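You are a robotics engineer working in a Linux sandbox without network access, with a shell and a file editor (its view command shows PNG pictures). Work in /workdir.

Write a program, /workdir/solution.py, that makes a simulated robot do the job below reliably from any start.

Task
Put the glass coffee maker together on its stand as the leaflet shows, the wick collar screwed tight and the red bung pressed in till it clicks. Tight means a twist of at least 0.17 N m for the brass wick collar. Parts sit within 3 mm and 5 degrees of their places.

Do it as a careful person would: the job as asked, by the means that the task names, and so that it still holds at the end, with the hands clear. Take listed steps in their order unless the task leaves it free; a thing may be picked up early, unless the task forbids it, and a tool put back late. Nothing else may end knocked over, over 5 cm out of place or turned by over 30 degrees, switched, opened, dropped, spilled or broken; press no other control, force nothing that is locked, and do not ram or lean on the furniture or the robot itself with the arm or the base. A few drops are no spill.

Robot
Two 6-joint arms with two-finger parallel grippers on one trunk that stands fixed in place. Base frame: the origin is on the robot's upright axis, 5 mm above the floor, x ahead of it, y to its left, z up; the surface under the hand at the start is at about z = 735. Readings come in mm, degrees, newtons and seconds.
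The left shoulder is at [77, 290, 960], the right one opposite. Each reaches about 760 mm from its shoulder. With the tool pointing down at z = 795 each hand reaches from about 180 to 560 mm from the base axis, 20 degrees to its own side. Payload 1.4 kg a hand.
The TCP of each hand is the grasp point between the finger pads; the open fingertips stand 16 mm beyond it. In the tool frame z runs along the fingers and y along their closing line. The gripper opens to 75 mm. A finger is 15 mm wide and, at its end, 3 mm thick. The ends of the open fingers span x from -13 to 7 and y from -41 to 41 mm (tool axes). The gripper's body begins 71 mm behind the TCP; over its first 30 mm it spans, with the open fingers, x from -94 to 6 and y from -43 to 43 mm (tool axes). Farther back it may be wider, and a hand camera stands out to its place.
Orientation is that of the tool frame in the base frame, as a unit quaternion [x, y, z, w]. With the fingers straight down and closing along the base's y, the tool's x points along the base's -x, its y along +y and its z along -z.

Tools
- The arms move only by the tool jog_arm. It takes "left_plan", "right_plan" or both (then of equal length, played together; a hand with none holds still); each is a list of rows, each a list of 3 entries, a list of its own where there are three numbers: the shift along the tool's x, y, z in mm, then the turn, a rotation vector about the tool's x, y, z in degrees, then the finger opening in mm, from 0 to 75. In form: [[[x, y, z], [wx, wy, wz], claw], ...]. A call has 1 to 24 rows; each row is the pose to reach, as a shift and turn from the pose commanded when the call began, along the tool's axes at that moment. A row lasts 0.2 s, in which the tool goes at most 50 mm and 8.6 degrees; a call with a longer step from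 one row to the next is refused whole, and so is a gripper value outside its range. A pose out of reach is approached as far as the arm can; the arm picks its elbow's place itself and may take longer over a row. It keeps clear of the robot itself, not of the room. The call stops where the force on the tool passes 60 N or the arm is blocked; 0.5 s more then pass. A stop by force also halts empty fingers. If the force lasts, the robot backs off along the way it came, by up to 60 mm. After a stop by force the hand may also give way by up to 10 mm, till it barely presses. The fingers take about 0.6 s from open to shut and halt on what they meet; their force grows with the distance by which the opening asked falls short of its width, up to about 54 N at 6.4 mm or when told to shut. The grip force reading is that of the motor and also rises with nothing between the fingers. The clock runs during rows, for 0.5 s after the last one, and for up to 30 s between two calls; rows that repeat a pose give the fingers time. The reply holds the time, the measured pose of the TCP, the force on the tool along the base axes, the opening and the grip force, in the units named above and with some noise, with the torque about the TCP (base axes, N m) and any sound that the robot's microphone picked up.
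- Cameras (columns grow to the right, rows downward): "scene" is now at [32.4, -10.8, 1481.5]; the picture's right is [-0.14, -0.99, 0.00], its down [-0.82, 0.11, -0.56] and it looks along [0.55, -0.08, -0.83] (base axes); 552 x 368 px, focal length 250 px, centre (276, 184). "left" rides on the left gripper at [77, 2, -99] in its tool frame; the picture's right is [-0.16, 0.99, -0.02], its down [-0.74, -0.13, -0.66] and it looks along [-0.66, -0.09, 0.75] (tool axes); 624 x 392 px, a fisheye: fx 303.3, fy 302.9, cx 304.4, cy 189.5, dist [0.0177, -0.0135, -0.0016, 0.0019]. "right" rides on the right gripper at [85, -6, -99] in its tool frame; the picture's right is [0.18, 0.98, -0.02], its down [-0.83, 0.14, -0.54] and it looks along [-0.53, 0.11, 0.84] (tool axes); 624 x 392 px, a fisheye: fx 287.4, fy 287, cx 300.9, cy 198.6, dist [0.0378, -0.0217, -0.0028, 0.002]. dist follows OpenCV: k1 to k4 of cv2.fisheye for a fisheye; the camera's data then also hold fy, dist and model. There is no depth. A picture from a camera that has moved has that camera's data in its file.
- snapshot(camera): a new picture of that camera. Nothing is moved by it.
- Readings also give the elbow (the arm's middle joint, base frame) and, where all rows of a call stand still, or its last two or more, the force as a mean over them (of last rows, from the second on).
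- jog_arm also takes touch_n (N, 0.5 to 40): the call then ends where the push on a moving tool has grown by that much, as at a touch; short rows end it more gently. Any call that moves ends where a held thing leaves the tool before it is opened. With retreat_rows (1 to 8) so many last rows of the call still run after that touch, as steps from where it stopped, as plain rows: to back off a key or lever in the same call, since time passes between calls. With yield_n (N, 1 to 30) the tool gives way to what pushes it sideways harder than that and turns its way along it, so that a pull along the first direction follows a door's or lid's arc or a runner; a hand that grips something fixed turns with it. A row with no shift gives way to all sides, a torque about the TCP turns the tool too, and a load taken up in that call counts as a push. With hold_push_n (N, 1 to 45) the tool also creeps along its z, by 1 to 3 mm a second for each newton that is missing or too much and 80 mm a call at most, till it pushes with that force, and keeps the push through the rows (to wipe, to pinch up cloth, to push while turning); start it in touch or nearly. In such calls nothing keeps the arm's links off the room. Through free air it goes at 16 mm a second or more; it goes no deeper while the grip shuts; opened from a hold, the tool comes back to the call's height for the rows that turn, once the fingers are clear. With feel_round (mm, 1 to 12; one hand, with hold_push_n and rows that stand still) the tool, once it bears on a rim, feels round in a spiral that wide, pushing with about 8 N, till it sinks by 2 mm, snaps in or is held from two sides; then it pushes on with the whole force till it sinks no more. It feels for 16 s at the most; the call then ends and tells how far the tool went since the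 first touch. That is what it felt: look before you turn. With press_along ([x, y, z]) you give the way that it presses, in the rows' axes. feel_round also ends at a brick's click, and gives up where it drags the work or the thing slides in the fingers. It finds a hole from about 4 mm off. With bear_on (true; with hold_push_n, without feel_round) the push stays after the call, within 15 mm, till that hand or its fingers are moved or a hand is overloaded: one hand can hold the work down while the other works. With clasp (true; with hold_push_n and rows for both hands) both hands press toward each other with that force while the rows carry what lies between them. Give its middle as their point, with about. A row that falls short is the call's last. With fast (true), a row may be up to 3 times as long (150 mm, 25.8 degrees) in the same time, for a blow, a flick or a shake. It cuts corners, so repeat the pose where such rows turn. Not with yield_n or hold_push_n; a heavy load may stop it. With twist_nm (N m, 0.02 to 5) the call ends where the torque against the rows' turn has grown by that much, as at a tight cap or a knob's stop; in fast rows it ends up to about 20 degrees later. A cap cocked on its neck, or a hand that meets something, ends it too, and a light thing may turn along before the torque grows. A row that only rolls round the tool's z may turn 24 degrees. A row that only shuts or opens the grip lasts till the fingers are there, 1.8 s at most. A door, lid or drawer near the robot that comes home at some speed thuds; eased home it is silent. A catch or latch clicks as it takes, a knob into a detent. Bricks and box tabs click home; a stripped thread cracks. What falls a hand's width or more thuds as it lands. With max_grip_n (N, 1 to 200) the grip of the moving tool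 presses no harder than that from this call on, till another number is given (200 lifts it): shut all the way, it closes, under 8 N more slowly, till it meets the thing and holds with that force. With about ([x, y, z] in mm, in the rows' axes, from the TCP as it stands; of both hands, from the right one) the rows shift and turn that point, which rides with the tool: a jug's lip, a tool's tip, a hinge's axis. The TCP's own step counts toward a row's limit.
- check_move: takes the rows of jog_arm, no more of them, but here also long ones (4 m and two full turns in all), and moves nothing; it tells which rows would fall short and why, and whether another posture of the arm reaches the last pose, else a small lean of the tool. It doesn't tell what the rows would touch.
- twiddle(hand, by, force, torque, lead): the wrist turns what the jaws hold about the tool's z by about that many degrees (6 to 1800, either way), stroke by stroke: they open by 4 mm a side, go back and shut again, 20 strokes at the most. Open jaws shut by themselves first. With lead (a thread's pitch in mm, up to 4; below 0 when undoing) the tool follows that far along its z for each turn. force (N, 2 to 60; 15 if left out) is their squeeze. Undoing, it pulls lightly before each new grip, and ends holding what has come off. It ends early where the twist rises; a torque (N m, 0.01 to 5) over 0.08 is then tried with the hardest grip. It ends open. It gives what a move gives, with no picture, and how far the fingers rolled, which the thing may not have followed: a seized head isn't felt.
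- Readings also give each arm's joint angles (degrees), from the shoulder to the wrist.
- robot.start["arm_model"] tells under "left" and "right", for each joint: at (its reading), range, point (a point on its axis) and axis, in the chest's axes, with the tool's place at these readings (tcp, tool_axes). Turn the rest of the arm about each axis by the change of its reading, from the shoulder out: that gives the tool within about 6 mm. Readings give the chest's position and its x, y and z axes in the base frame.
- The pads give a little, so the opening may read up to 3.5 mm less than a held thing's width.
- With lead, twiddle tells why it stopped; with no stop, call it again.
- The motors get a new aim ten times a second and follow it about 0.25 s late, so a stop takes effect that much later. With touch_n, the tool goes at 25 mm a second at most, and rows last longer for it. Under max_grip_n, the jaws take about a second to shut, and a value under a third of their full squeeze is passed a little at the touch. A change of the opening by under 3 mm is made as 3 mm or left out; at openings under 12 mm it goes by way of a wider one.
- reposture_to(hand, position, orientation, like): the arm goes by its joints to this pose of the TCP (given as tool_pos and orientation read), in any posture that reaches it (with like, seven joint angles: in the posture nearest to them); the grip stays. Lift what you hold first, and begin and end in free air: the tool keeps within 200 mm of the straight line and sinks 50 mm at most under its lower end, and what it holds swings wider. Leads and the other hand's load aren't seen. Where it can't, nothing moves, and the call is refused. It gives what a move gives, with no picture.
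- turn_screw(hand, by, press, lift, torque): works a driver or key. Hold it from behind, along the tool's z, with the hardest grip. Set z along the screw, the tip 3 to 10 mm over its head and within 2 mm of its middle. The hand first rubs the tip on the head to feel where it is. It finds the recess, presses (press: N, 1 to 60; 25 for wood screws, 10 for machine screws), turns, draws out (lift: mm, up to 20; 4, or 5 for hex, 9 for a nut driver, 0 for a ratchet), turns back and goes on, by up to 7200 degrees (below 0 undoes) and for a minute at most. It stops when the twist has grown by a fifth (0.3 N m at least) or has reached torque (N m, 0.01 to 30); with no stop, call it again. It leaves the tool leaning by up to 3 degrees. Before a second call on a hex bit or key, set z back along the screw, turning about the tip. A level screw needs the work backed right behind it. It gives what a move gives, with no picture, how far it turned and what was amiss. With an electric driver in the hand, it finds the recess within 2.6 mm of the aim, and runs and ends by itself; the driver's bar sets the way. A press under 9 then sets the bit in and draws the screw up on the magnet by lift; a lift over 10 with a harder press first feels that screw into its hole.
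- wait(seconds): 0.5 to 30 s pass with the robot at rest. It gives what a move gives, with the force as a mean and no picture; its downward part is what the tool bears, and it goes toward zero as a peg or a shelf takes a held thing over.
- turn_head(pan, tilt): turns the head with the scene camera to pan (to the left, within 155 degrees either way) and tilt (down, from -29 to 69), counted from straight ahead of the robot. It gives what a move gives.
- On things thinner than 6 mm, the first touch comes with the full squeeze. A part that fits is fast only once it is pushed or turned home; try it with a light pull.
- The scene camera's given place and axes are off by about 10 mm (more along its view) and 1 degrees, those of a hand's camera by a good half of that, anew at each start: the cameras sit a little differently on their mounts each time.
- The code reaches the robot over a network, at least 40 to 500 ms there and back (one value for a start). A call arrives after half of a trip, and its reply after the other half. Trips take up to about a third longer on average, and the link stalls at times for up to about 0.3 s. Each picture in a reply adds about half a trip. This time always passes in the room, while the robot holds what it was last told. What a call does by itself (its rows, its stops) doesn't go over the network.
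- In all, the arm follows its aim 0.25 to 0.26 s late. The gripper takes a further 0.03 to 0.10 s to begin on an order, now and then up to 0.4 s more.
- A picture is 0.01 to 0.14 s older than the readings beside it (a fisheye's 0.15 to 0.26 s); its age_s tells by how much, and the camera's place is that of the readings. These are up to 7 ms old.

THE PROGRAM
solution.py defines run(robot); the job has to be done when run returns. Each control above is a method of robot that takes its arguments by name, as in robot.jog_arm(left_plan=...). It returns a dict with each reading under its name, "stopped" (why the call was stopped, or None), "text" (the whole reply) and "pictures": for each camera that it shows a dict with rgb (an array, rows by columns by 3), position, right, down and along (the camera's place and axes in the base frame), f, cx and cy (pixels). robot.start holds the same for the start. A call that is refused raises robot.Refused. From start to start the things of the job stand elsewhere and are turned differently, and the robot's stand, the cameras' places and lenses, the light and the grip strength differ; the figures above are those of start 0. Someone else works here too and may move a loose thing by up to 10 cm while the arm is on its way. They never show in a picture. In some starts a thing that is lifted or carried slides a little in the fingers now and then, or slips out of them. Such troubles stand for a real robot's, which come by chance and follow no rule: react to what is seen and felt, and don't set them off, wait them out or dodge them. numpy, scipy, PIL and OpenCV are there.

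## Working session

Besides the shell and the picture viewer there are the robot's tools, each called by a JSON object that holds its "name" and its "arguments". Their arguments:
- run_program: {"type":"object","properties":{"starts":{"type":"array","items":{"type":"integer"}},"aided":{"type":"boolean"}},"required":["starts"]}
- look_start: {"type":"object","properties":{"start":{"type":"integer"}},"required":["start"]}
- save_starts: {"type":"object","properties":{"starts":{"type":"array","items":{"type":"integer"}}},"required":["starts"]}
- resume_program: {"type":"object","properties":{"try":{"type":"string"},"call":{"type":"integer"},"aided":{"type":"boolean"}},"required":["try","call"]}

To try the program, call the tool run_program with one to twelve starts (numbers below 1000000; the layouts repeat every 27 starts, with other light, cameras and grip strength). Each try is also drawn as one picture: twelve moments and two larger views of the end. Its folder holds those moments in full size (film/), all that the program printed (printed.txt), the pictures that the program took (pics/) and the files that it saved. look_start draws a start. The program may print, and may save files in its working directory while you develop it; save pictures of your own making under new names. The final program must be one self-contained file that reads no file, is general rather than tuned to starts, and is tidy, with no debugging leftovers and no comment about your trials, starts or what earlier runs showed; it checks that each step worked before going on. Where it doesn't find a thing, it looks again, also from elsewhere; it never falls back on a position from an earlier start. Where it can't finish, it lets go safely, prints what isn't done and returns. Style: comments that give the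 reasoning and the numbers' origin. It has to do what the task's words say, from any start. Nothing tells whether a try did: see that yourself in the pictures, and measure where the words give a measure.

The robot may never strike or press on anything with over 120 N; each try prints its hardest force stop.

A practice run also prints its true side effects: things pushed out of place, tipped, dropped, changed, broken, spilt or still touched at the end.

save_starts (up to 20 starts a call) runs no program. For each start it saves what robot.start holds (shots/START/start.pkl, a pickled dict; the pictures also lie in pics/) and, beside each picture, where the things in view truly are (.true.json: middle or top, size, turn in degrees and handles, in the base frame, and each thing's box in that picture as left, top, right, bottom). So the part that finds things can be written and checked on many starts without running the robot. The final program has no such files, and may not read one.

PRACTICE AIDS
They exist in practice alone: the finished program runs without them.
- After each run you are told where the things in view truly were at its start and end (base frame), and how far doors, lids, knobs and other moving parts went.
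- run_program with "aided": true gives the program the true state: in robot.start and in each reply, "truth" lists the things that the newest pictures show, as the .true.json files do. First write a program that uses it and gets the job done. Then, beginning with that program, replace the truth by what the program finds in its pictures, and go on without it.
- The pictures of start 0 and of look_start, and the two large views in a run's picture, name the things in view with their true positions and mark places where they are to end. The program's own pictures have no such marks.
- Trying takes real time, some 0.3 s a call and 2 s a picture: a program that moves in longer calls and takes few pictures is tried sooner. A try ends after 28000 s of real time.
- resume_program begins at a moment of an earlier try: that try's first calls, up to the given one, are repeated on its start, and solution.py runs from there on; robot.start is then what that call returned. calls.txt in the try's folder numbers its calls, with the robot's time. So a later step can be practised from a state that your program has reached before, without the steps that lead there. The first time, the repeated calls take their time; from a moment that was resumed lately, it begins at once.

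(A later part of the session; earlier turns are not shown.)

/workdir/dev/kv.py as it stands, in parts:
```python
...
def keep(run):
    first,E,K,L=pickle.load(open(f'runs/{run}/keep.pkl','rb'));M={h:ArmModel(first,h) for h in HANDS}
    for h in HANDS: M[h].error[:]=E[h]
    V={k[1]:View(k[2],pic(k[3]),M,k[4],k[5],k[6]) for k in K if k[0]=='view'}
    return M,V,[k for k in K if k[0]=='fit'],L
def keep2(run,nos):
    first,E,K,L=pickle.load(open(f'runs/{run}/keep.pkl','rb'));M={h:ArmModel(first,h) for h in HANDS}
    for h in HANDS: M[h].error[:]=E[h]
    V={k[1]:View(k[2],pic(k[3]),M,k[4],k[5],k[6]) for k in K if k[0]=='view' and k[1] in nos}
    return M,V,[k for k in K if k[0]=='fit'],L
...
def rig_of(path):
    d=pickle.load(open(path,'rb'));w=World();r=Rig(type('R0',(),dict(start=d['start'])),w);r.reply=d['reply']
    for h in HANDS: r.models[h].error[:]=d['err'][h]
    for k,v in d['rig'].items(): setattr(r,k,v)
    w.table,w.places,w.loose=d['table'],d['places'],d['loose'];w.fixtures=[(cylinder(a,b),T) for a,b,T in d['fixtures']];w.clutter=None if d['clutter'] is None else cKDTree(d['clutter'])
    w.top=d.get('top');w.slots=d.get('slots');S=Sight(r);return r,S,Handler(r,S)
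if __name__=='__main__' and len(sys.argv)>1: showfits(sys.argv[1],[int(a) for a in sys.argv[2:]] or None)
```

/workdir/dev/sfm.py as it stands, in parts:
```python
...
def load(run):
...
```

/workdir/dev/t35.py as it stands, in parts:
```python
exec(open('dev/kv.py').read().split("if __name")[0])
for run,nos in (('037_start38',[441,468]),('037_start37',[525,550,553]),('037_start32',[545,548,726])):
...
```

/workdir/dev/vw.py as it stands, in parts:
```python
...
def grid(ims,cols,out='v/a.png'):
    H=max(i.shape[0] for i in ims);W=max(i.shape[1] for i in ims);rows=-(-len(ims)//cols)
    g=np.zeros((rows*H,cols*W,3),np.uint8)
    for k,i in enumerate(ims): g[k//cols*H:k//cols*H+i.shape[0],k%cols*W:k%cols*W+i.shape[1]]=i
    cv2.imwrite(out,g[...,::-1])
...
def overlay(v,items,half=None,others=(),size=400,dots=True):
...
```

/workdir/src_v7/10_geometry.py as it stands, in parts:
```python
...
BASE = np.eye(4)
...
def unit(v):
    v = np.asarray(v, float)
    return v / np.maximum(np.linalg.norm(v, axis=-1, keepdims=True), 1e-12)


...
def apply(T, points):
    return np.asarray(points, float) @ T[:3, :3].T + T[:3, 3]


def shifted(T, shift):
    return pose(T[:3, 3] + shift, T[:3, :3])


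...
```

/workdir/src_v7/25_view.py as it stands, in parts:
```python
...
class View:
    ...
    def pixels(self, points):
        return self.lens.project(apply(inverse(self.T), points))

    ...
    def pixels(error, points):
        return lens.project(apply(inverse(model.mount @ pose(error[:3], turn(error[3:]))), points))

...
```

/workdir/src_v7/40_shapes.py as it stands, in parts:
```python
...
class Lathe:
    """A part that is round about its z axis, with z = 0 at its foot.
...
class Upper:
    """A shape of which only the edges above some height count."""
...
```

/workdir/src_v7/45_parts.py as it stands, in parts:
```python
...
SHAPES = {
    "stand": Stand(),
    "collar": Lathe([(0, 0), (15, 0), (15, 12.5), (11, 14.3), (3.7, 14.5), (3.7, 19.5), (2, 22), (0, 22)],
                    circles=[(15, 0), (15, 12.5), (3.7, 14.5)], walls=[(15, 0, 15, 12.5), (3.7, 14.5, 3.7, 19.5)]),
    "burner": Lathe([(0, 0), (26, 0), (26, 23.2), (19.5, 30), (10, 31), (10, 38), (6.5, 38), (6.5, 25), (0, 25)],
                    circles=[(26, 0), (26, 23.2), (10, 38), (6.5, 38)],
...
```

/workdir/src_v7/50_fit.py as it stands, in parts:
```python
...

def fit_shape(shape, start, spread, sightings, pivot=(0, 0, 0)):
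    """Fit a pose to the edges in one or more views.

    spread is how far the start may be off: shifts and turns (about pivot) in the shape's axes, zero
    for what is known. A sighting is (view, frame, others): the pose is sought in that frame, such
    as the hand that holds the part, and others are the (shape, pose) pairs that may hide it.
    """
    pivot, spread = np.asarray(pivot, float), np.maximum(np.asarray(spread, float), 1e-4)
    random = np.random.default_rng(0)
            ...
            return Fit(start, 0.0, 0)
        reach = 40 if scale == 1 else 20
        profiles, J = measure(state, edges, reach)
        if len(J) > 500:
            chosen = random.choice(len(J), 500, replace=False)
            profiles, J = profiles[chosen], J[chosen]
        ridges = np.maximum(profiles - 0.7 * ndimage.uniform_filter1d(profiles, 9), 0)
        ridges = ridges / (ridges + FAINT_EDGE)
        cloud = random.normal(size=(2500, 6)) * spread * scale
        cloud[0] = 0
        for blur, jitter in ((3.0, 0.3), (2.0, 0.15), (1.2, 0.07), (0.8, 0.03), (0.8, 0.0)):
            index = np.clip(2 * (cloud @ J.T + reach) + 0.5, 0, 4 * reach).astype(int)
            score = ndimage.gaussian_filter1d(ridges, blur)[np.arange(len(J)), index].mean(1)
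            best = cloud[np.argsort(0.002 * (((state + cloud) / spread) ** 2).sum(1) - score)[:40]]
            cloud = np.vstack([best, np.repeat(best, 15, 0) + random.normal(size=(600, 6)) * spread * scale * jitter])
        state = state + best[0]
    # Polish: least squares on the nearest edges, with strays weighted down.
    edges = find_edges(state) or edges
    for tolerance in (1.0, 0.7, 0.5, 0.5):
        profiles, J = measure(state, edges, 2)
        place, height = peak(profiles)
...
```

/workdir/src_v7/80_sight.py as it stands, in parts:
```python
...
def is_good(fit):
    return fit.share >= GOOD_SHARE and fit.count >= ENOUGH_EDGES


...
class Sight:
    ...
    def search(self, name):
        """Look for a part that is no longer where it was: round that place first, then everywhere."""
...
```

View /workdir/v/a.png

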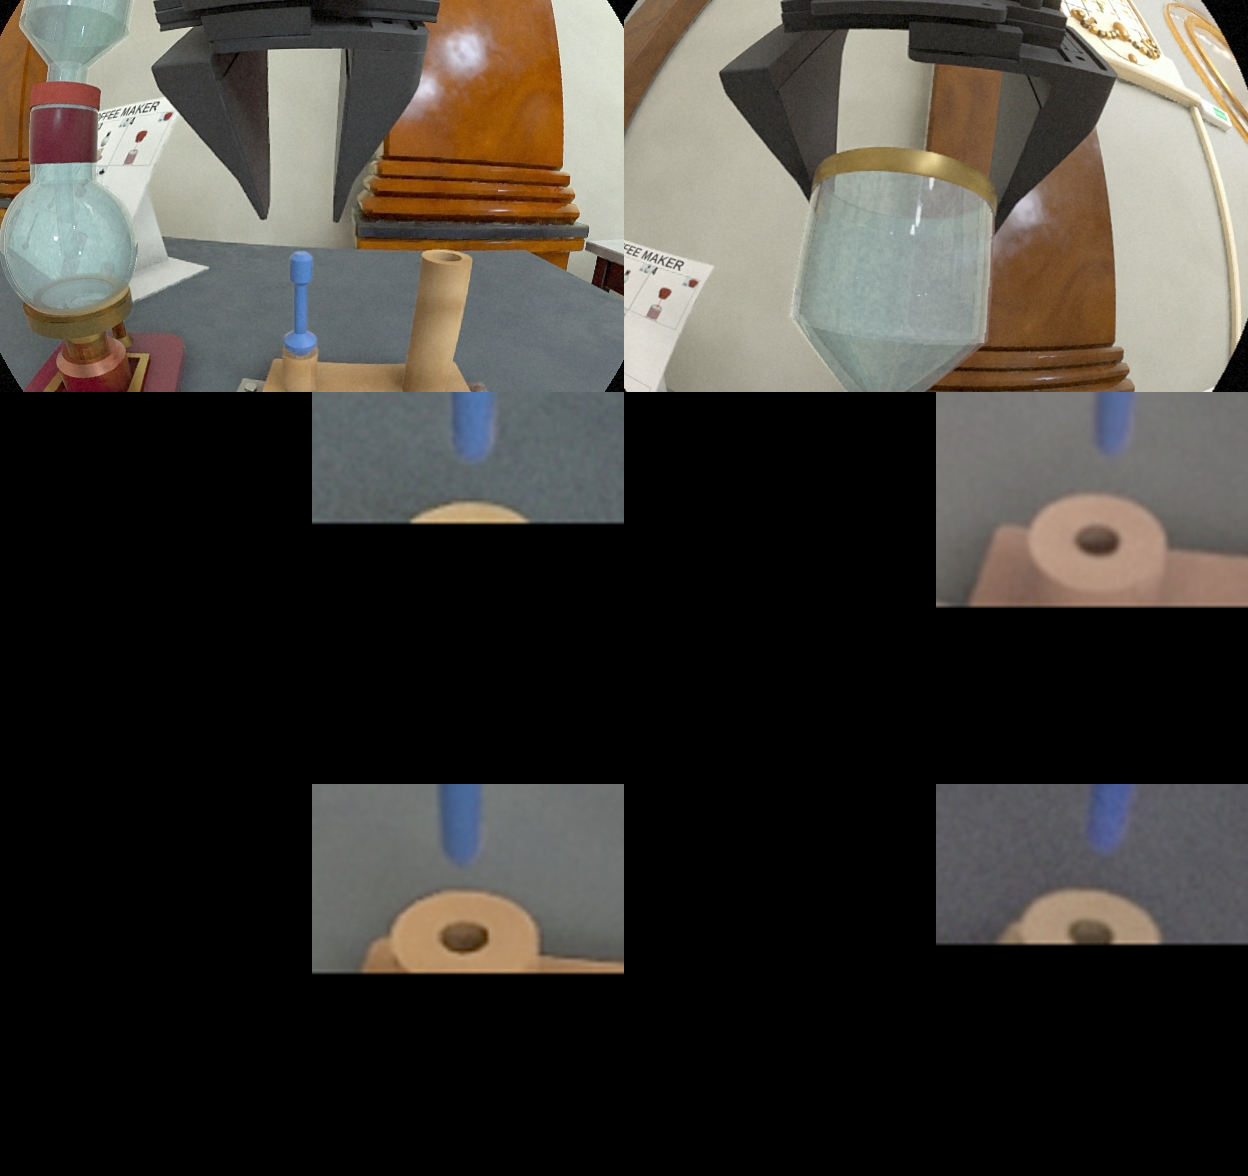

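```bash
cd /workdir && nproc; grep -c "grip False" runs/03[3-7]*/dbg.txt | grep -v ":0"; cat dev/lib.py dev/ed.py; cat > dev/tfit.py <<'E'
# perturbation test of single-view fits (anchors and confirms)
exec(open('dev/kv.py').read().split("if __name")[0])
import collections
src=open('src/50_fit.py').read()
variants={}
def variant(name,*pairs):
    s=src
    for a,b in zip(pairs[::2],pairs[1::2]): assert a in s,a;s=s.replace(a,b)
    g=dict(globals());exec(s,g);variants[name]=g['fit_shape']
variant('old')
W="""        telling = (J @ np.linalg.inv(J.T @ J + np.diag(len(J) * %s * spread ** -2)) * J).sum(1) ** %s
        cloud = random.normal(size=(2500"""
for nm,(a,b) in dict(h=(0.3,0.5),f=(0.3,1)).items():
    variant(nm,"        cloud = random.normal(size=(2500",W%(a,b),"index].mean(1)","index] @ telling / telling.sum()")
res=collections.defaultdict(list);rng=np.random.default_rng(1)
for run in sys.argv[1:]:
    first,E,K,L=pickle.load(open(f'runs/{run}/keep.pkl','rb'))
    F=[k for k in K if k[0]=='fit' and len(k[7])==1 and (k[1][0]=='^' or k[4][0]==2.5)]
    F=list({(f[1],f[7][0][0]):f for f in F}.values());M,V,_,_=keep2(run,[f[7][0][0] for f in F])
    for _,n,level,start,spread,pivot,T,S in F:
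        sh=SHAPES[n.strip('^')];sh=Upper(sh,level) if level else sh;no,fr,o=S[0]
        if no not in V: continue
        v=V[no];S=[(v,fr,[(SHAPES[a],b) for a,b in o])];ref=variants['old'](sh,T,[.5,.5,.5,0,0,0],S,pivot)
        if ref.share<0.5 or ref.count<25: continue
        c=[0,0,SHAPES[n.strip('^')].height];d=unit(rng.normal(size=3))*rng.uniform(6,14)
        for nm,f in variants.items():
            for sp in (3,6):
                if nm!='old' and sp==3: continue
                r=f(sh,shifted(T,d),[sp,sp,sp,0,0,0],[(v,fr,[(a,shifted(b,d)) for a,b in S[0][2]])],pivot);e=np.linalg.norm(v.pixels(apply(r.T,c))-v.pixels(apply(T,c)))
                res[n,nm,sp].append((e<1.5,e>=1.5 and is_good(r)))
for k in sorted(res): print(k,len(res[k]),np.mean(res[k],0).round(2))
E
export OMP_NUM_THREADS=1; (python3 dev/tfit.py 037_start32 037_start37 037_start38 037_start27 > v/t1.txt &  python3 dev/tfit.py 037_start28 037_start30 037_start33 037_start35 > v/t2.txt; wait); paste v/t1.txt v/t2.txt
```

```text
2
runs/033_start31/dbg.txt:1
runs/037_start29/dbg.txt:7
import glob,pickle,sys,time,os
import numpy as np
np.set_printoptions(precision=2,suppress=True,linewidth=200)
for _f in sorted(glob.glob('/workdir/src/*.py')): exec(compile(open(_f).read(),_f,'exec'))
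def edit(p,*pairs):
    p='/workdir/'+p;s=open(p).read()
    for a,b in zip(pairs[::2],pairs[1::2]):
        assert s.count(a)==1,(p,a,s.count(a));s=s.replace(a,b)
    open(p,'w').write(s)
def cut(p,a,b,new):
    p='/workdir/'+p;s=open(p).read();i=s.index(a);j=s.index(b,i) if b else len(s);open(p,'w').write(s[:i]+new+s[j:])
('^bung', 'f', 6) 27 [0.48 0.52]	('^bung', 'f', 6) 18 [0.89 0.11]
('^bung', 'h', 6) 27 [0.44 0.52]	('^bung', 'h', 6) 18 [0.94 0.06]
('^bung', 'old', 3) 27 [0.33 0.67]	('^bung', 'old', 3) 18 [0.83 0.17]
('^bung', 'old', 6) 27 [0.44 0.56]	('^bung', 'old', 6) 18 [0.89 0.11]
('^burner', 'f', 6) 20 [1. 0.]	('^burner', 'f', 6) 20 [1. 0.]
('^burner', 'h', 6) 20 [1. 0.]	('^burner', 'h', 6) 20 [1. 0.]
('^burner', 'old', 3) 20 [0.95 0.  ]	('^burner', 'old', 3) 20 [0.95 0.  ]
('^burner', 'old', 6) 20 [1. 0.]	('^burner', 'old', 6) 20 [1. 0.]
('^funnel', 'f', 6) 44 [0.66 0.34]	('^funnel', 'f', 6) 41 [0.9 0.1]
('^funnel', 'h', 6) 44 [0.7  0.27]	('^funnel', 'h', 6) 41 [0.93 0.07]
('^funnel', 'old', 3) 44 [0.66 0.25]	('^funnel', 'old', 3) 41 [0.73 0.24]
('^funnel', 'old', 6) 44 [0.73 0.27]	('^funnel', 'old', 6) 41 [0.9 0.1]
('^globe', 'f', 6) 21 [0.95 0.05]	('^globe', 'f', 6) 24 [1. 0.]
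('^globe', 'h', 6) 21 [0.95 0.05]	('^globe', 'h', 6) 24 [1. 0.]
('^globe', 'old', 3) 21 [0.86 0.1 ]	('^globe', 'old', 3) 24 [0.83 0.08]
('^globe', 'old', 6) 21 [0.86 0.14]	('^globe', 'old', 6) 24 [0.96 0.04]
('^stand', 'f', 6) 33 [0.79 0.15]	('^stand', 'f', 6) 26 [0.92 0.08]
('^stand', 'h', 6) 33 [0.82 0.12]	('^stand', 'h', 6) 26 [0.92 0.08]
('^stand', 'old', 3) 33 [0.73 0.18]	('^stand', 'old', 3) 26 [0.92 0.08]
('^stand', 'old', 6) 33 [0.79 0.15]	('^stand', 'old', 6) 26 [0.96 0.04]
('bung', 'f', 6) 11 [1. 0.]	('bung', 'f', 6) 12 [1. 0.]
('bung', 'h', 6) 11 [1. 0.]	('bung', 'h', 6) 12 [1. 0.]
('bung', 'old', 3) 11 [1. 0.]	('bung', 'old', 3) 12 [0.92 0.  ]
('bung', 'old', 6) 11 [1. 0.]	('bung', 'old', 6) 12 [1. 0.]
('burner', 'f', 6) 12 [1. 0.]	('burner', 'f', 6) 3 [1. 0.]
('burner', 'h', 6) 12 [1. 0.]	('burner', 'h', 6) 3 [1. 0.]
('burner', 'old', 3) 12 [0.92 0.  ]	('burner', 'old', 3) 3 [1. 0.]
('burner', 'old', 6) 12 [1. 0.]	('burner', 'old', 6) 3 [1. 0.]
('collar', 'f', 6) 8 [1. 0.]	('collar', 'f', 6) 8 [1. 0.]
('collar', 'h', 6) 8 [1. 0.]	('collar', 'h', 6) 8 [1. 0.]
('collar', 'old', 3) 8 [1. 0.]	('collar', 'old', 3) 8 [0.88 0.  ]
('collar', 'old', 6) 8 [1. 0.]	('collar', 'old', 6) 8 [1. 0.]
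('funnel', 'f', 6) 6 [1. 0.]	('funnel', 'f', 6) 6 [0.83 0.17]
('funnel', 'h', 6) 6 [1. 0.]	('funnel', 'h', 6) 6 [1. 0.]
('funnel', 'old', 3) 6 [0.83 0.  ]	('funnel', 'old', 3) 6 [0.83 0.17]
('funnel', 'old', 6) 6 [1. 0.]	('funnel', 'old', 6) 6 [1. 0.]
('globe', 'f', 6) 8 [1. 0.]	('globe', 'f', 6) 5 [1. 0.]
('globe', 'h', 6) 8 [1. 0.]	('globe', 'h', 6) 5 [1. 0.]
('globe', 'old', 3) 8 [0.88 0.  ]	('globe', 'old', 3) 5 [1. 0.]
('globe', 'old', 6) 8 [1. 0.]	('globe', 'old', 6) 5 [1. 0.]
('lamp', 'f', 6) 34 [0.97 0.03]	('lamp', 'f', 6) 34 [0.91 0.06]
('lamp', 'h', 6) 34 [0.97 0.03]	('lamp', 'h', 6) 34 [0.97 0.03]
('lamp', 'old', 3) 34 [0.88 0.06]	('lamp', 'old', 3) 34 [0.91 0.03]
('lamp', 'old', 6) 34 [0.97 0.03]	('lamp', 'old', 6) 34 [0.97 0.03]
('lid', 'f', 6) 6 [1. 0.]	('lid', 'f', 6) 10 [1. 0.]
('lid', 'h', 6) 6 [1. 0.]	('lid', 'h', 6) 10 [1. 0.]
('lid', 'old', 3) 6 [1. 0.]	('lid', 'old', 3) 10 [0.9 0. ]
('lid', 'old', 6) 6 [1. 0.]	('lid', 'old', 6) 10 [1. 0.]
('rod', 'f', 6) 6 [1. 0.]	('rod', 'f', 6) 8 [1. 0.]
('rod', 'h', 6) 6 [1. 0.]	('rod', 'h', 6) 8 [1. 0.]
('rod', 'old', 3) 6 [0.83 0.17]	('rod', 'old', 3) 8 [0.38 0.5 ]
('rod', 'old', 6) 6 [1. 0.]	('rod', 'old', 6) 8 [0.88 0.12]
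('stand', 'f', 6) 8 [1. 0.]	('stand', 'f', 6) 8 [1. 0.]
('stand', 'h', 6) 8 [1. 0.]	('stand', 'h', 6) 8 [1. 0.]
('stand', 'old', 3) 8 [0.75 0.12]	('stand', 'old', 3) 8 [1. 0.]
('stand', 'old', 6) 8 [1. 0.]	('stand', 'old', 6) 8 [1. 0.]
```

```bash
cd /workdir && python3 - <<'E'
s=open('dev/tfit.py').read()
s=s.replace("res[n,nm,sp].append((e<1.5,e>=1.5 and is_good(r)))","""res[n,nm,sp].append((e<1.5,e>=1.5 and is_good(r)))
                if nm=='h' and e>=1.5 and os.environ.get('V'):
                    print(run,n,no,'e %.1f'%e,'share %.2f/%d ref %.2f/%d'%(r.share,r.count,ref.share,ref.count),((r.T-T)[:3,3]@v.T[:3,:3]).round(1))
                    if e>3 and len(ims)<24:
                        sh.radius=SHAPES[n.strip('^')].radius;half=1.7*min(sh.radius,60)*300/np.linalg.norm(apply(T,c)-v.T[:3,3])
                        ims+=[lab(overlay(v,[(sh,X)],half,S[0][2],230),f'{n} {no} {t}') for X,t in ((T,'ref'),(r.T,'new'))]""").replace("res=collections","ims=[];res=collections").replace("for k in sorted(res): print","if ims: grid(ims,6)\nfor k in sorted(res) if not ims else (): print")
open('dev/tfit.py','w').write(s)
E
V=1 OMP_NUM_THREADS=1 python3 dev/tfit.py 037_start32 037_start37
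```

```text
037_start32 ^stand 393 e 16.1 share 0.00/0 ref 0.79/67 [  0.5  -3.4 -12. ]
037_start32 ^stand 406 e 17.7 share 0.00/0 ref 0.76/50 [-2.6 -8.8 -5.5]
037_start32 ^bung 602 e 12.7 share 0.72/189 ref 0.60/191 [-8.2 -0.   5.3]
037_start32 ^bung 609 e 13.4 share 0.80/191 ref 0.59/191 [-8.5 -0.5  8.2]
037_start32 ^bung 615 e 13.4 share 0.88/159 ref 0.58/193 [-9.   1.2 -0.6]
037_start32 ^bung 621 e 8.8 share 0.91/183 ref 0.59/191 [-5.  -1.9 12.8]
037_start32 ^bung 627 e 17.6 share 0.45/167 ref 0.59/191 [12.  -1.5  0.3]
037_start32 ^bung 633 e 10.6 share 0.88/147 ref 0.58/191 [-6.3 -1.3 11.5]
037_start32 ^bung 639 e 9.3 share 0.91/181 ref 0.59/191 [-5.4 -1.6 12. ]
037_start32 ^bung 645 e 12.5 share 0.79/164 ref 0.59/193 [-8.2  0.2  3.8]
037_start32 ^bung 651 e 8.6 share 0.89/159 ref 0.58/191 [-4.9 -1.7 12.4]
037_start32 ^bung 656 e 10.4 share 0.46/150 ref 0.59/191 [ 8.4 -2.9  9.4]
037_start32 ^bung 680 e 8.4 share 0.79/169 ref 0.56/189 [-5.5 -0.1  3.8]
037_start32 ^bung 685 e 9.8 share 0.85/167 ref 0.58/190 [-6.1 -1.5 11.9]
037_start32 ^bung 699 e 17.6 share 0.42/118 ref 0.75/107 [ -0.4 -10.6  -5. ]
037_start32 ^funnel 785 e 4.8 share 0.32/242 ref 0.63/154 [-0.2  3.9 -1.1]
037_start37 ^stand 388 e 2.8 share 0.43/280 ref 0.57/385 [-1.5  3.  -6.2]
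037_start37 ^funnel 553 e 6.7 share 0.71/453 ref 0.56/446 [ 3.6  1.1 -3.3]
037_start37 ^funnel 558 e 7.2 share 0.72/454 ref 0.58/447 [ 3.9  1.  -3.3]
037_start37 ^funnel 563 e 8.1 share 0.72/451 ref 0.52/442 [ 4.1  1.6 -5.4]
037_start37 ^funnel 593 e 7.3 share 0.67/451 ref 0.54/442 [ 4.   1.  -3.4]
037_start37 ^funnel 634 e 2.2 share 0.72/453 ref 0.61/439 [ 0.5  1.9 -5.9]
037_start37 ^funnel 640 e 3.7 share 0.68/427 ref 0.61/438 [ 1.8  0.9 -3.3]
037_start37 ^funnel 646 e 10.0 share 0.71/442 ref 0.51/437 [ 5.6  1.2 -4.2]
037_start37 ^funnel 685 e 2.9 share 0.64/449 ref 0.55/433 [ 0.5  2.8 -7.7]
037_start37 ^funnel 690 e 3.5 share 0.64/451 ref 0.53/430 [ 0.7  3.3 -9.4]
037_start37 ^funnel 732 e 1.6 share 0.67/210 ref 0.59/259 [-0.4 -4.8 14.3]
037_start37 ^funnel 737 e 1.7 share 0.60/245 ref 0.51/260 [-0.4 -5.3 15.2]
```

View /workdir/v/a.png

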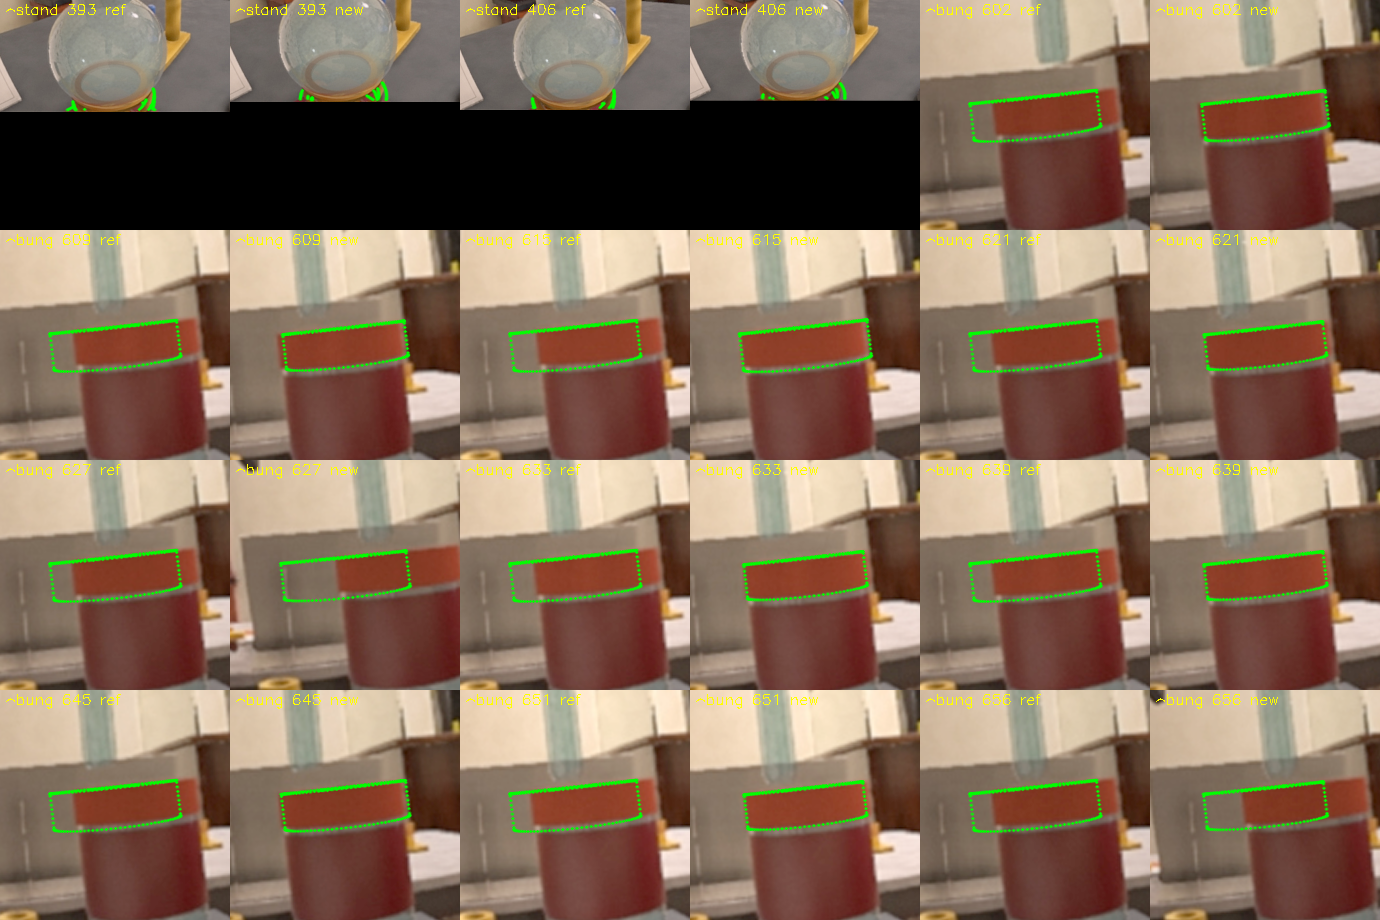

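```bash
cd /workdir && cat > /tmp/a.py <<'E'
exec(open('dev/kv.py').read().split("if __name")[0])
import re
ims=[];tot={}
for run in ('037_start27','037_start28','037_start30','037_start33','037_start35','037_start37'):
    t=open(f'runs/{run}/dbg.txt').read()
    no=int(re.search(r'>close_on \w+ rod.*\n\s+fit rod\s+\[(\d+)',t).group(1));no2=int(re.search(r'>measure_grip \w+\n\s+fit rod\s+\[(\d+)',t).group(1))
    M,V,F,L=keep2(run,[no,no2]);r,S,H=rig_of(f'runs/{run}/state_step6.pkl')
    for k,v,top,Rs,rs in ((0,V[no],114,np.arange(12,16.1,.5),np.arange(6,9.6,.5)),(1,V[no2],45,np.arange(10.5,13.6,.5),np.arange(3.5,5.1,.25))):
        T=r.world.fixtures[k][1];best=[]
        for R in Rs:
            for q in rs:
                sh=Lathe([(q,17),(R,17),(R,top),(q,top)],[(R,top),(q,top)],[(R,17,R,top)]);f=fit_shape(sh,T,[1.5,1.5,2,0,0,0],[(v,BASE,[])]);best.append((f.share,f.count,R,q,(f.T-T)[:3,3].round(1).tolist(),sh,f.T))
        b=max(best,key=lambda b:b[0]);print(run,k,b[:5])
        u=Upper(b[5],top-15);u.radius=15;ims.append(overlay(v,[(u,b[6])],45,size=220))
grid(ims,6)
E
python3 /tmp/a.py
```

```text
037_start27 0 (0.8349514563106796, 206, np.float64(16.0), np.float64(9.0), [-0.9, -0.8, 0.6])
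037_start27 1 (0.0, 0, np.float64(10.5), np.float64(3.5), [0.0, 0.0, 0.0])
037_start28 0 (0.8916256157635468, 203, np.float64(16.0), np.float64(9.0), [-0.1, -0.3, 0.7])
037_start28 1 (0.8641975308641975, 81, np.float64(12.0), np.float64(3.75), [0.6, -0.7, 1.6])
037_start30 0 (0.8529411764705882, 204, np.float64(16.0), np.float64(8.5), [-0.5, -0.5, 0.6])
037_start30 1 (0.9649122807017544, 57, np.float64(12.0), np.float64(4.25), [-0.1, 0.6, 0.7])
037_start33 0 (0.859375, 192, np.float64(16.0), np.float64(8.5), [0.5, 0.2, 0.3])
037_start33 1 (1.0, 32, np.float64(11.5), np.float64(3.5), [0.3, 0.8, 1.6])
037_start35 0 (0.8, 190, np.float64(16.0), np.float64(6.5), [-0.9, -0.8, 1.0])
037_start35 1 (0.8625, 80, np.float64(12.0), np.float64(3.5), [-0.2, 0.1, 1.2])
037_start37 0 (0.8398058252427184, 206, np.float64(16.0), np.float64(9.0), [-0.2, 0.2, 0.2])
037_start37 1 (1.0, 37, np.float64(12.0), np.float64(3.5), [-0.3, 1.7, 0.6])
```

View /workdir/v/a.png

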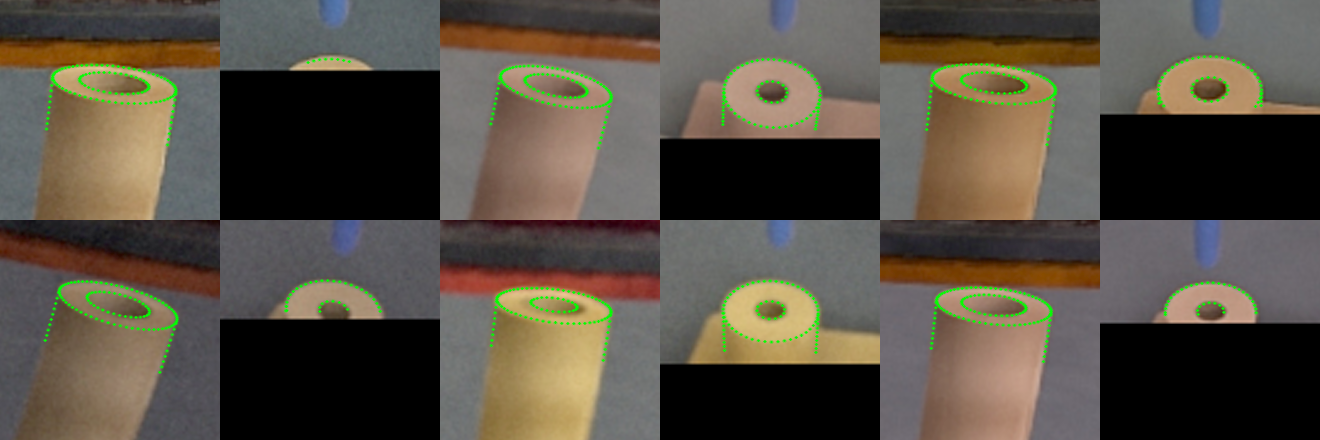

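```bash
cd /workdir && cat > /tmp/a.py <<'E'
import re,glob,collections,numpy as np
D=collections.defaultdict(list)
for p in sorted(glob.glob('runs/03[357]*/dbg.txt')):
    ctx=None
    if '037_start29' in p: continue
    for l in open(p):
        m=re.match(r'\d+ \d+s >(\w+)',l)
        if m and m[1]!='watch': ctx=m[1]
        m=re.match(r'\s+fit (\S+)\s+\[(.*?)\].*share (\S+) n (\d+)',l)
        if m and int(m[4])>=25 and ctx in('line_up','is_home','close_on','take_body'): D[ctx,m[1]].append((float(m[3]),p.split('/')[1][1:].replace('_start','/')+':'+m[2].split(',')[0]))
for k in sorted(D):
    v=sorted(D[k]);print(k,len(v),'med',v[len(v)//2][0],' '.join(f'{a}({b})' for a,b in v[:6]))
E
python3 /tmp/a.py; grep -n "MARKS" src/55_search.py; grep -n -B12 -A3 "TROUBLE 406" runs/037_start32/dbg.txt
```

```text
('close_on', 'bung') 142 med 0.92 0.69(33/28:1434) 0.69(33/28:597) 0.7(33/28:858) 0.7(33/28:962) 0.72(33/28:839) 0.73(33/28:616)
('close_on', 'burner') 27 med 0.64 0.12(37/27:80) 0.54(33/31:83) 0.57(33/12:80) 0.58(33/5:80) 0.59(33/5:83) 0.6(33/10:80)
('close_on', 'collar') 59 med 0.87 0.0(33/13:83) 0.0(33/5:112) 0.0(37/32:114) 0.0(37/38:116) 0.72(37/30:104) 0.83(37/30:107)
('close_on', 'funnel') 40 med 0.65 0.51(33/2:437) 0.52(33/9:515) 0.55(37/35:476) 0.56(33/2:433) 0.56(37/30:444) 0.57(33/12:472)
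('close_on', 'globe') 46 med 0.55 0.46(37/28:310) 0.47(37/33:301) 0.48(33/3:334) 0.48(37/30:324) 0.49(33/31:336) 0.49(35/36:301)
('close_on', 'lamp') 190 med 0.68 0.39(33/13:159) 0.39(37/32:192) 0.4(33/8:161) 0.41(33/28:137) 0.42(33/0:195) 0.42(33/10:193)
('close_on', 'lid') 40 med 0.82 0.69(37/35:596) 0.7(37/30:560) 0.71(37/35:599) 0.73(35/36:542) 0.73(37/30:593) 0.75(35/34:612)
('close_on', 'rod') 38 med 0.9 0.82(33/0:541) 0.82(37/33:488) 0.83(37/30:500) 0.83(37/35:550) 0.84(33/9:572) 0.84(35/34:566)
('is_home', '^bung') 34 med 0.67 0.44(37/33:479) 0.48(33/9:560) 0.55(37/35:535) 0.55(37/35:535) 0.56(37/35:538) 0.58(33/0:533)
('is_home', '^funnel') 63 med 0.63 0.36(33/13:606) 0.36(33/13:606) 0.47(33/5:662) 0.5(35/31:562) 0.51(33/0:625) 0.51(33/0:625)
('is_home', '^globe') 20 med 0.92 0.73(35/34:495) 0.76(35/36:429) 0.78(37/33:418) 0.87(37/32:517) 0.89(33/10:483) 0.89(33/13:448)
('is_home', '^stand') 88 med 0.71 0.41(35/34:423) 0.43(33/12:386) 0.43(33/12:386) 0.44(33/9:355) 0.44(33/9:355) 0.45(33/9:419)
('is_home', 'bung') 20 med 0.72 0.59(35/34:495) 0.62(37/35:471) 0.64(33/10:483) 0.65(33/0:487) 0.66(33/2:428) 0.68(37/37:461)
('is_home', 'funnel') 24 med 0.71 0.44(37/33:473) 0.54(33/9:557) 0.54(37/35:535) 0.55(37/37:519) 0.58(35/34:550) 0.58(37/37:519)
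('is_home', 'globe') 27 med 0.58 0.4(33/9:352) 0.41(33/9:416) 0.41(37/33:350) 0.42(33/8:421) 0.42(33/9:352) 0.43(37/35:399)
('is_home', 'lamp') 26 med 0.75 0.64(33/5:421) 0.66(37/35:342) 0.68(33/0:353) 0.68(37/33:296) 0.69(33/13:329) 0.69(33/28:303)
('is_home', 'lid') 21 med 0.77 0.38(33/13:606) 0.56(33/0:625) 0.56(37/33:571) 0.58(37/30:628) 0.63(33/3:599) 0.63(37/35:634)
('is_home', 'rod') 25 med 0.65 0.54(33/13:558) 0.55(33/10:619) 0.58(35/34:607) 0.59(33/0:576) 0.6(33/12:556) 0.6(33/5:659)
('line_up', '^bung') 77 med 0.59 0.32(37/32:572) 0.33(37/32:577) 0.33(37/32:583) 0.4(37/32:548) 0.41(37/32:553) 0.44(37/28:465)
('line_up', '^burner') 115 med 0.89 0.54(33/8:134) 0.64(33/0:170) 0.65(33/10:171) 0.66(33/9:101) 0.66(35/31:138) 0.68(33/5:215)
('line_up', '^funnel') 249 med 0.58 0.36(37/28:570) 0.37(33/10:560) 0.37(33/12:583) 0.39(33/10:603) 0.39(33/9:660) 0.39(37/33:517)
('line_up', '^globe') 119 med 0.69 0.37(37/32:487) 0.38(37/32:480) 0.56(33/9:451) 0.56(35/31:433) 0.56(37/33:380) 0.56(37/33:385)
('line_up', '^stand') 96 med 0.72 0.58(37/38:390) 0.58(37/38:395) 0.59(37/37:373) 0.6(33/9:393) 0.61(33/9:401) 0.61(37/35:384)
('line_up', 'bung') 49 med 0.74 0.46(37/28:388) 0.56(37/28:397) 0.59(37/32:477) 0.6(35/36:396) 0.62(33/5:532) 0.63(33/5:516)
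('line_up', 'collar') 46 med 0.79 0.71(35/36:111) 0.72(33/11:198) 0.72(33/9:101) 0.73(33/5:212) 0.74(33/5:221) 0.74(37/32:174)
('line_up', 'funnel') 53 med 0.68 0.33(37/32:553) 0.34(37/32:577) 0.34(37/32:685) 0.45(37/32:545) 0.48(37/32:609) 0.52(37/32:599)
('line_up', 'globe') 56 med 0.64 0.33(37/32:404) 0.37(35/31:390) 0.41(35/31:383) 0.46(33/31:365) 0.48(33/31:355) 0.48(37/32:399)
('line_up', 'lid') 42 med 0.76 0.59(37/33:553) 0.63(35/36:559) 0.64(37/30:609) 0.65(33/3:579) 0.66(37/27:609) 0.67(37/28:568)
('line_up', 'rod') 62 med 0.75 0.38(37/37:550) 0.39(37/37:590) 0.46(33/10:598) 0.49(37/37:563) 0.5(37/37:558) 0.5(37/37:604)
('take_body', 'lamp') 44 med 0.71 0.6(37/35:243) 0.62(35/34:238) 0.65(37/28:205) 0.66(33/12:239) 0.67(33/13:236) 0.67(33/2:206)
9:MARKS = {"stand": [(37, 84), (30.5, 84)], "collar": [(15, 0), (15, 12.5)], "burner": [(26, 0), (26, 23.2), (10, 38)],
42:        for radius, height in MARKS[name]:
49:        return total / len(MARKS[name])
228-384 726s >watch right
229-391 740s >line_up left -42.31502395423098 3.0
230-     fit ^stand   [388] d [ 2.3 -3.3 -1.5] rot [ 0.  0. -0.] share 0.75 n 450
231-     fit ^stand   [391] d [ 2.1 -1.5 -1.3] rot [ 0. -0. -0.] share 0.75 n 451
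232-     fit ^stand   [393] d [ 1.3 -2.2  0.2] rot [-0.  0.  0.] share 0.75 n 69
233-     fit globe    [388, 391, 393] d [-0.7  1.5 -0.6] rot [ 0.9  0.5 -0. ] share 0.52 n 1012
234-     fit ^stand   [399] d [ 2.3 -1.4 -1.4] rot [ 0.  0. -0.] share 0.73 n 446
235-     fit ^stand   [401] d [ 1.5 -2.4 -0.4] rot [ 0. -0. -0.] share 0.78 n 54
236-     fit globe    [399, 401] d [0.5 0.6 0.2] rot [ 0.3  0.1 -0. ] share 0.48 n 683
237-     fit ^stand   [404] d [ 2.3 -1.4 -1.4] rot [ 0.  0. -0.] share 0.71 n 450
238-     fit ^stand   [406] d [ 1.6 -2.4 -0.9] rot [ 0.  0. -0.] share 0.77 n 48
239-     fit globe    [404, 406] d [0.3 0.2 0.1] rot [ 0.4  0.3 -0. ] share 0.33 n 682
240:TROUBLE 406 Trouble('cannot see the globe over the stand') line_up < enter < insert < assemble < <lambda>
241-      truth stand  [481.0, -97.0, 777.0] yaw -100.0 tilt 0 [732.0, 822.0]
242-      truth burner  [493.0, -98.0, 765.0] yaw 48.0 tilt 0 [746.0, 784.0]
243-      truth globe  [491.0, -100.0, 884.0] yaw -116.0 tilt 0 [821.0, 946.0]
```

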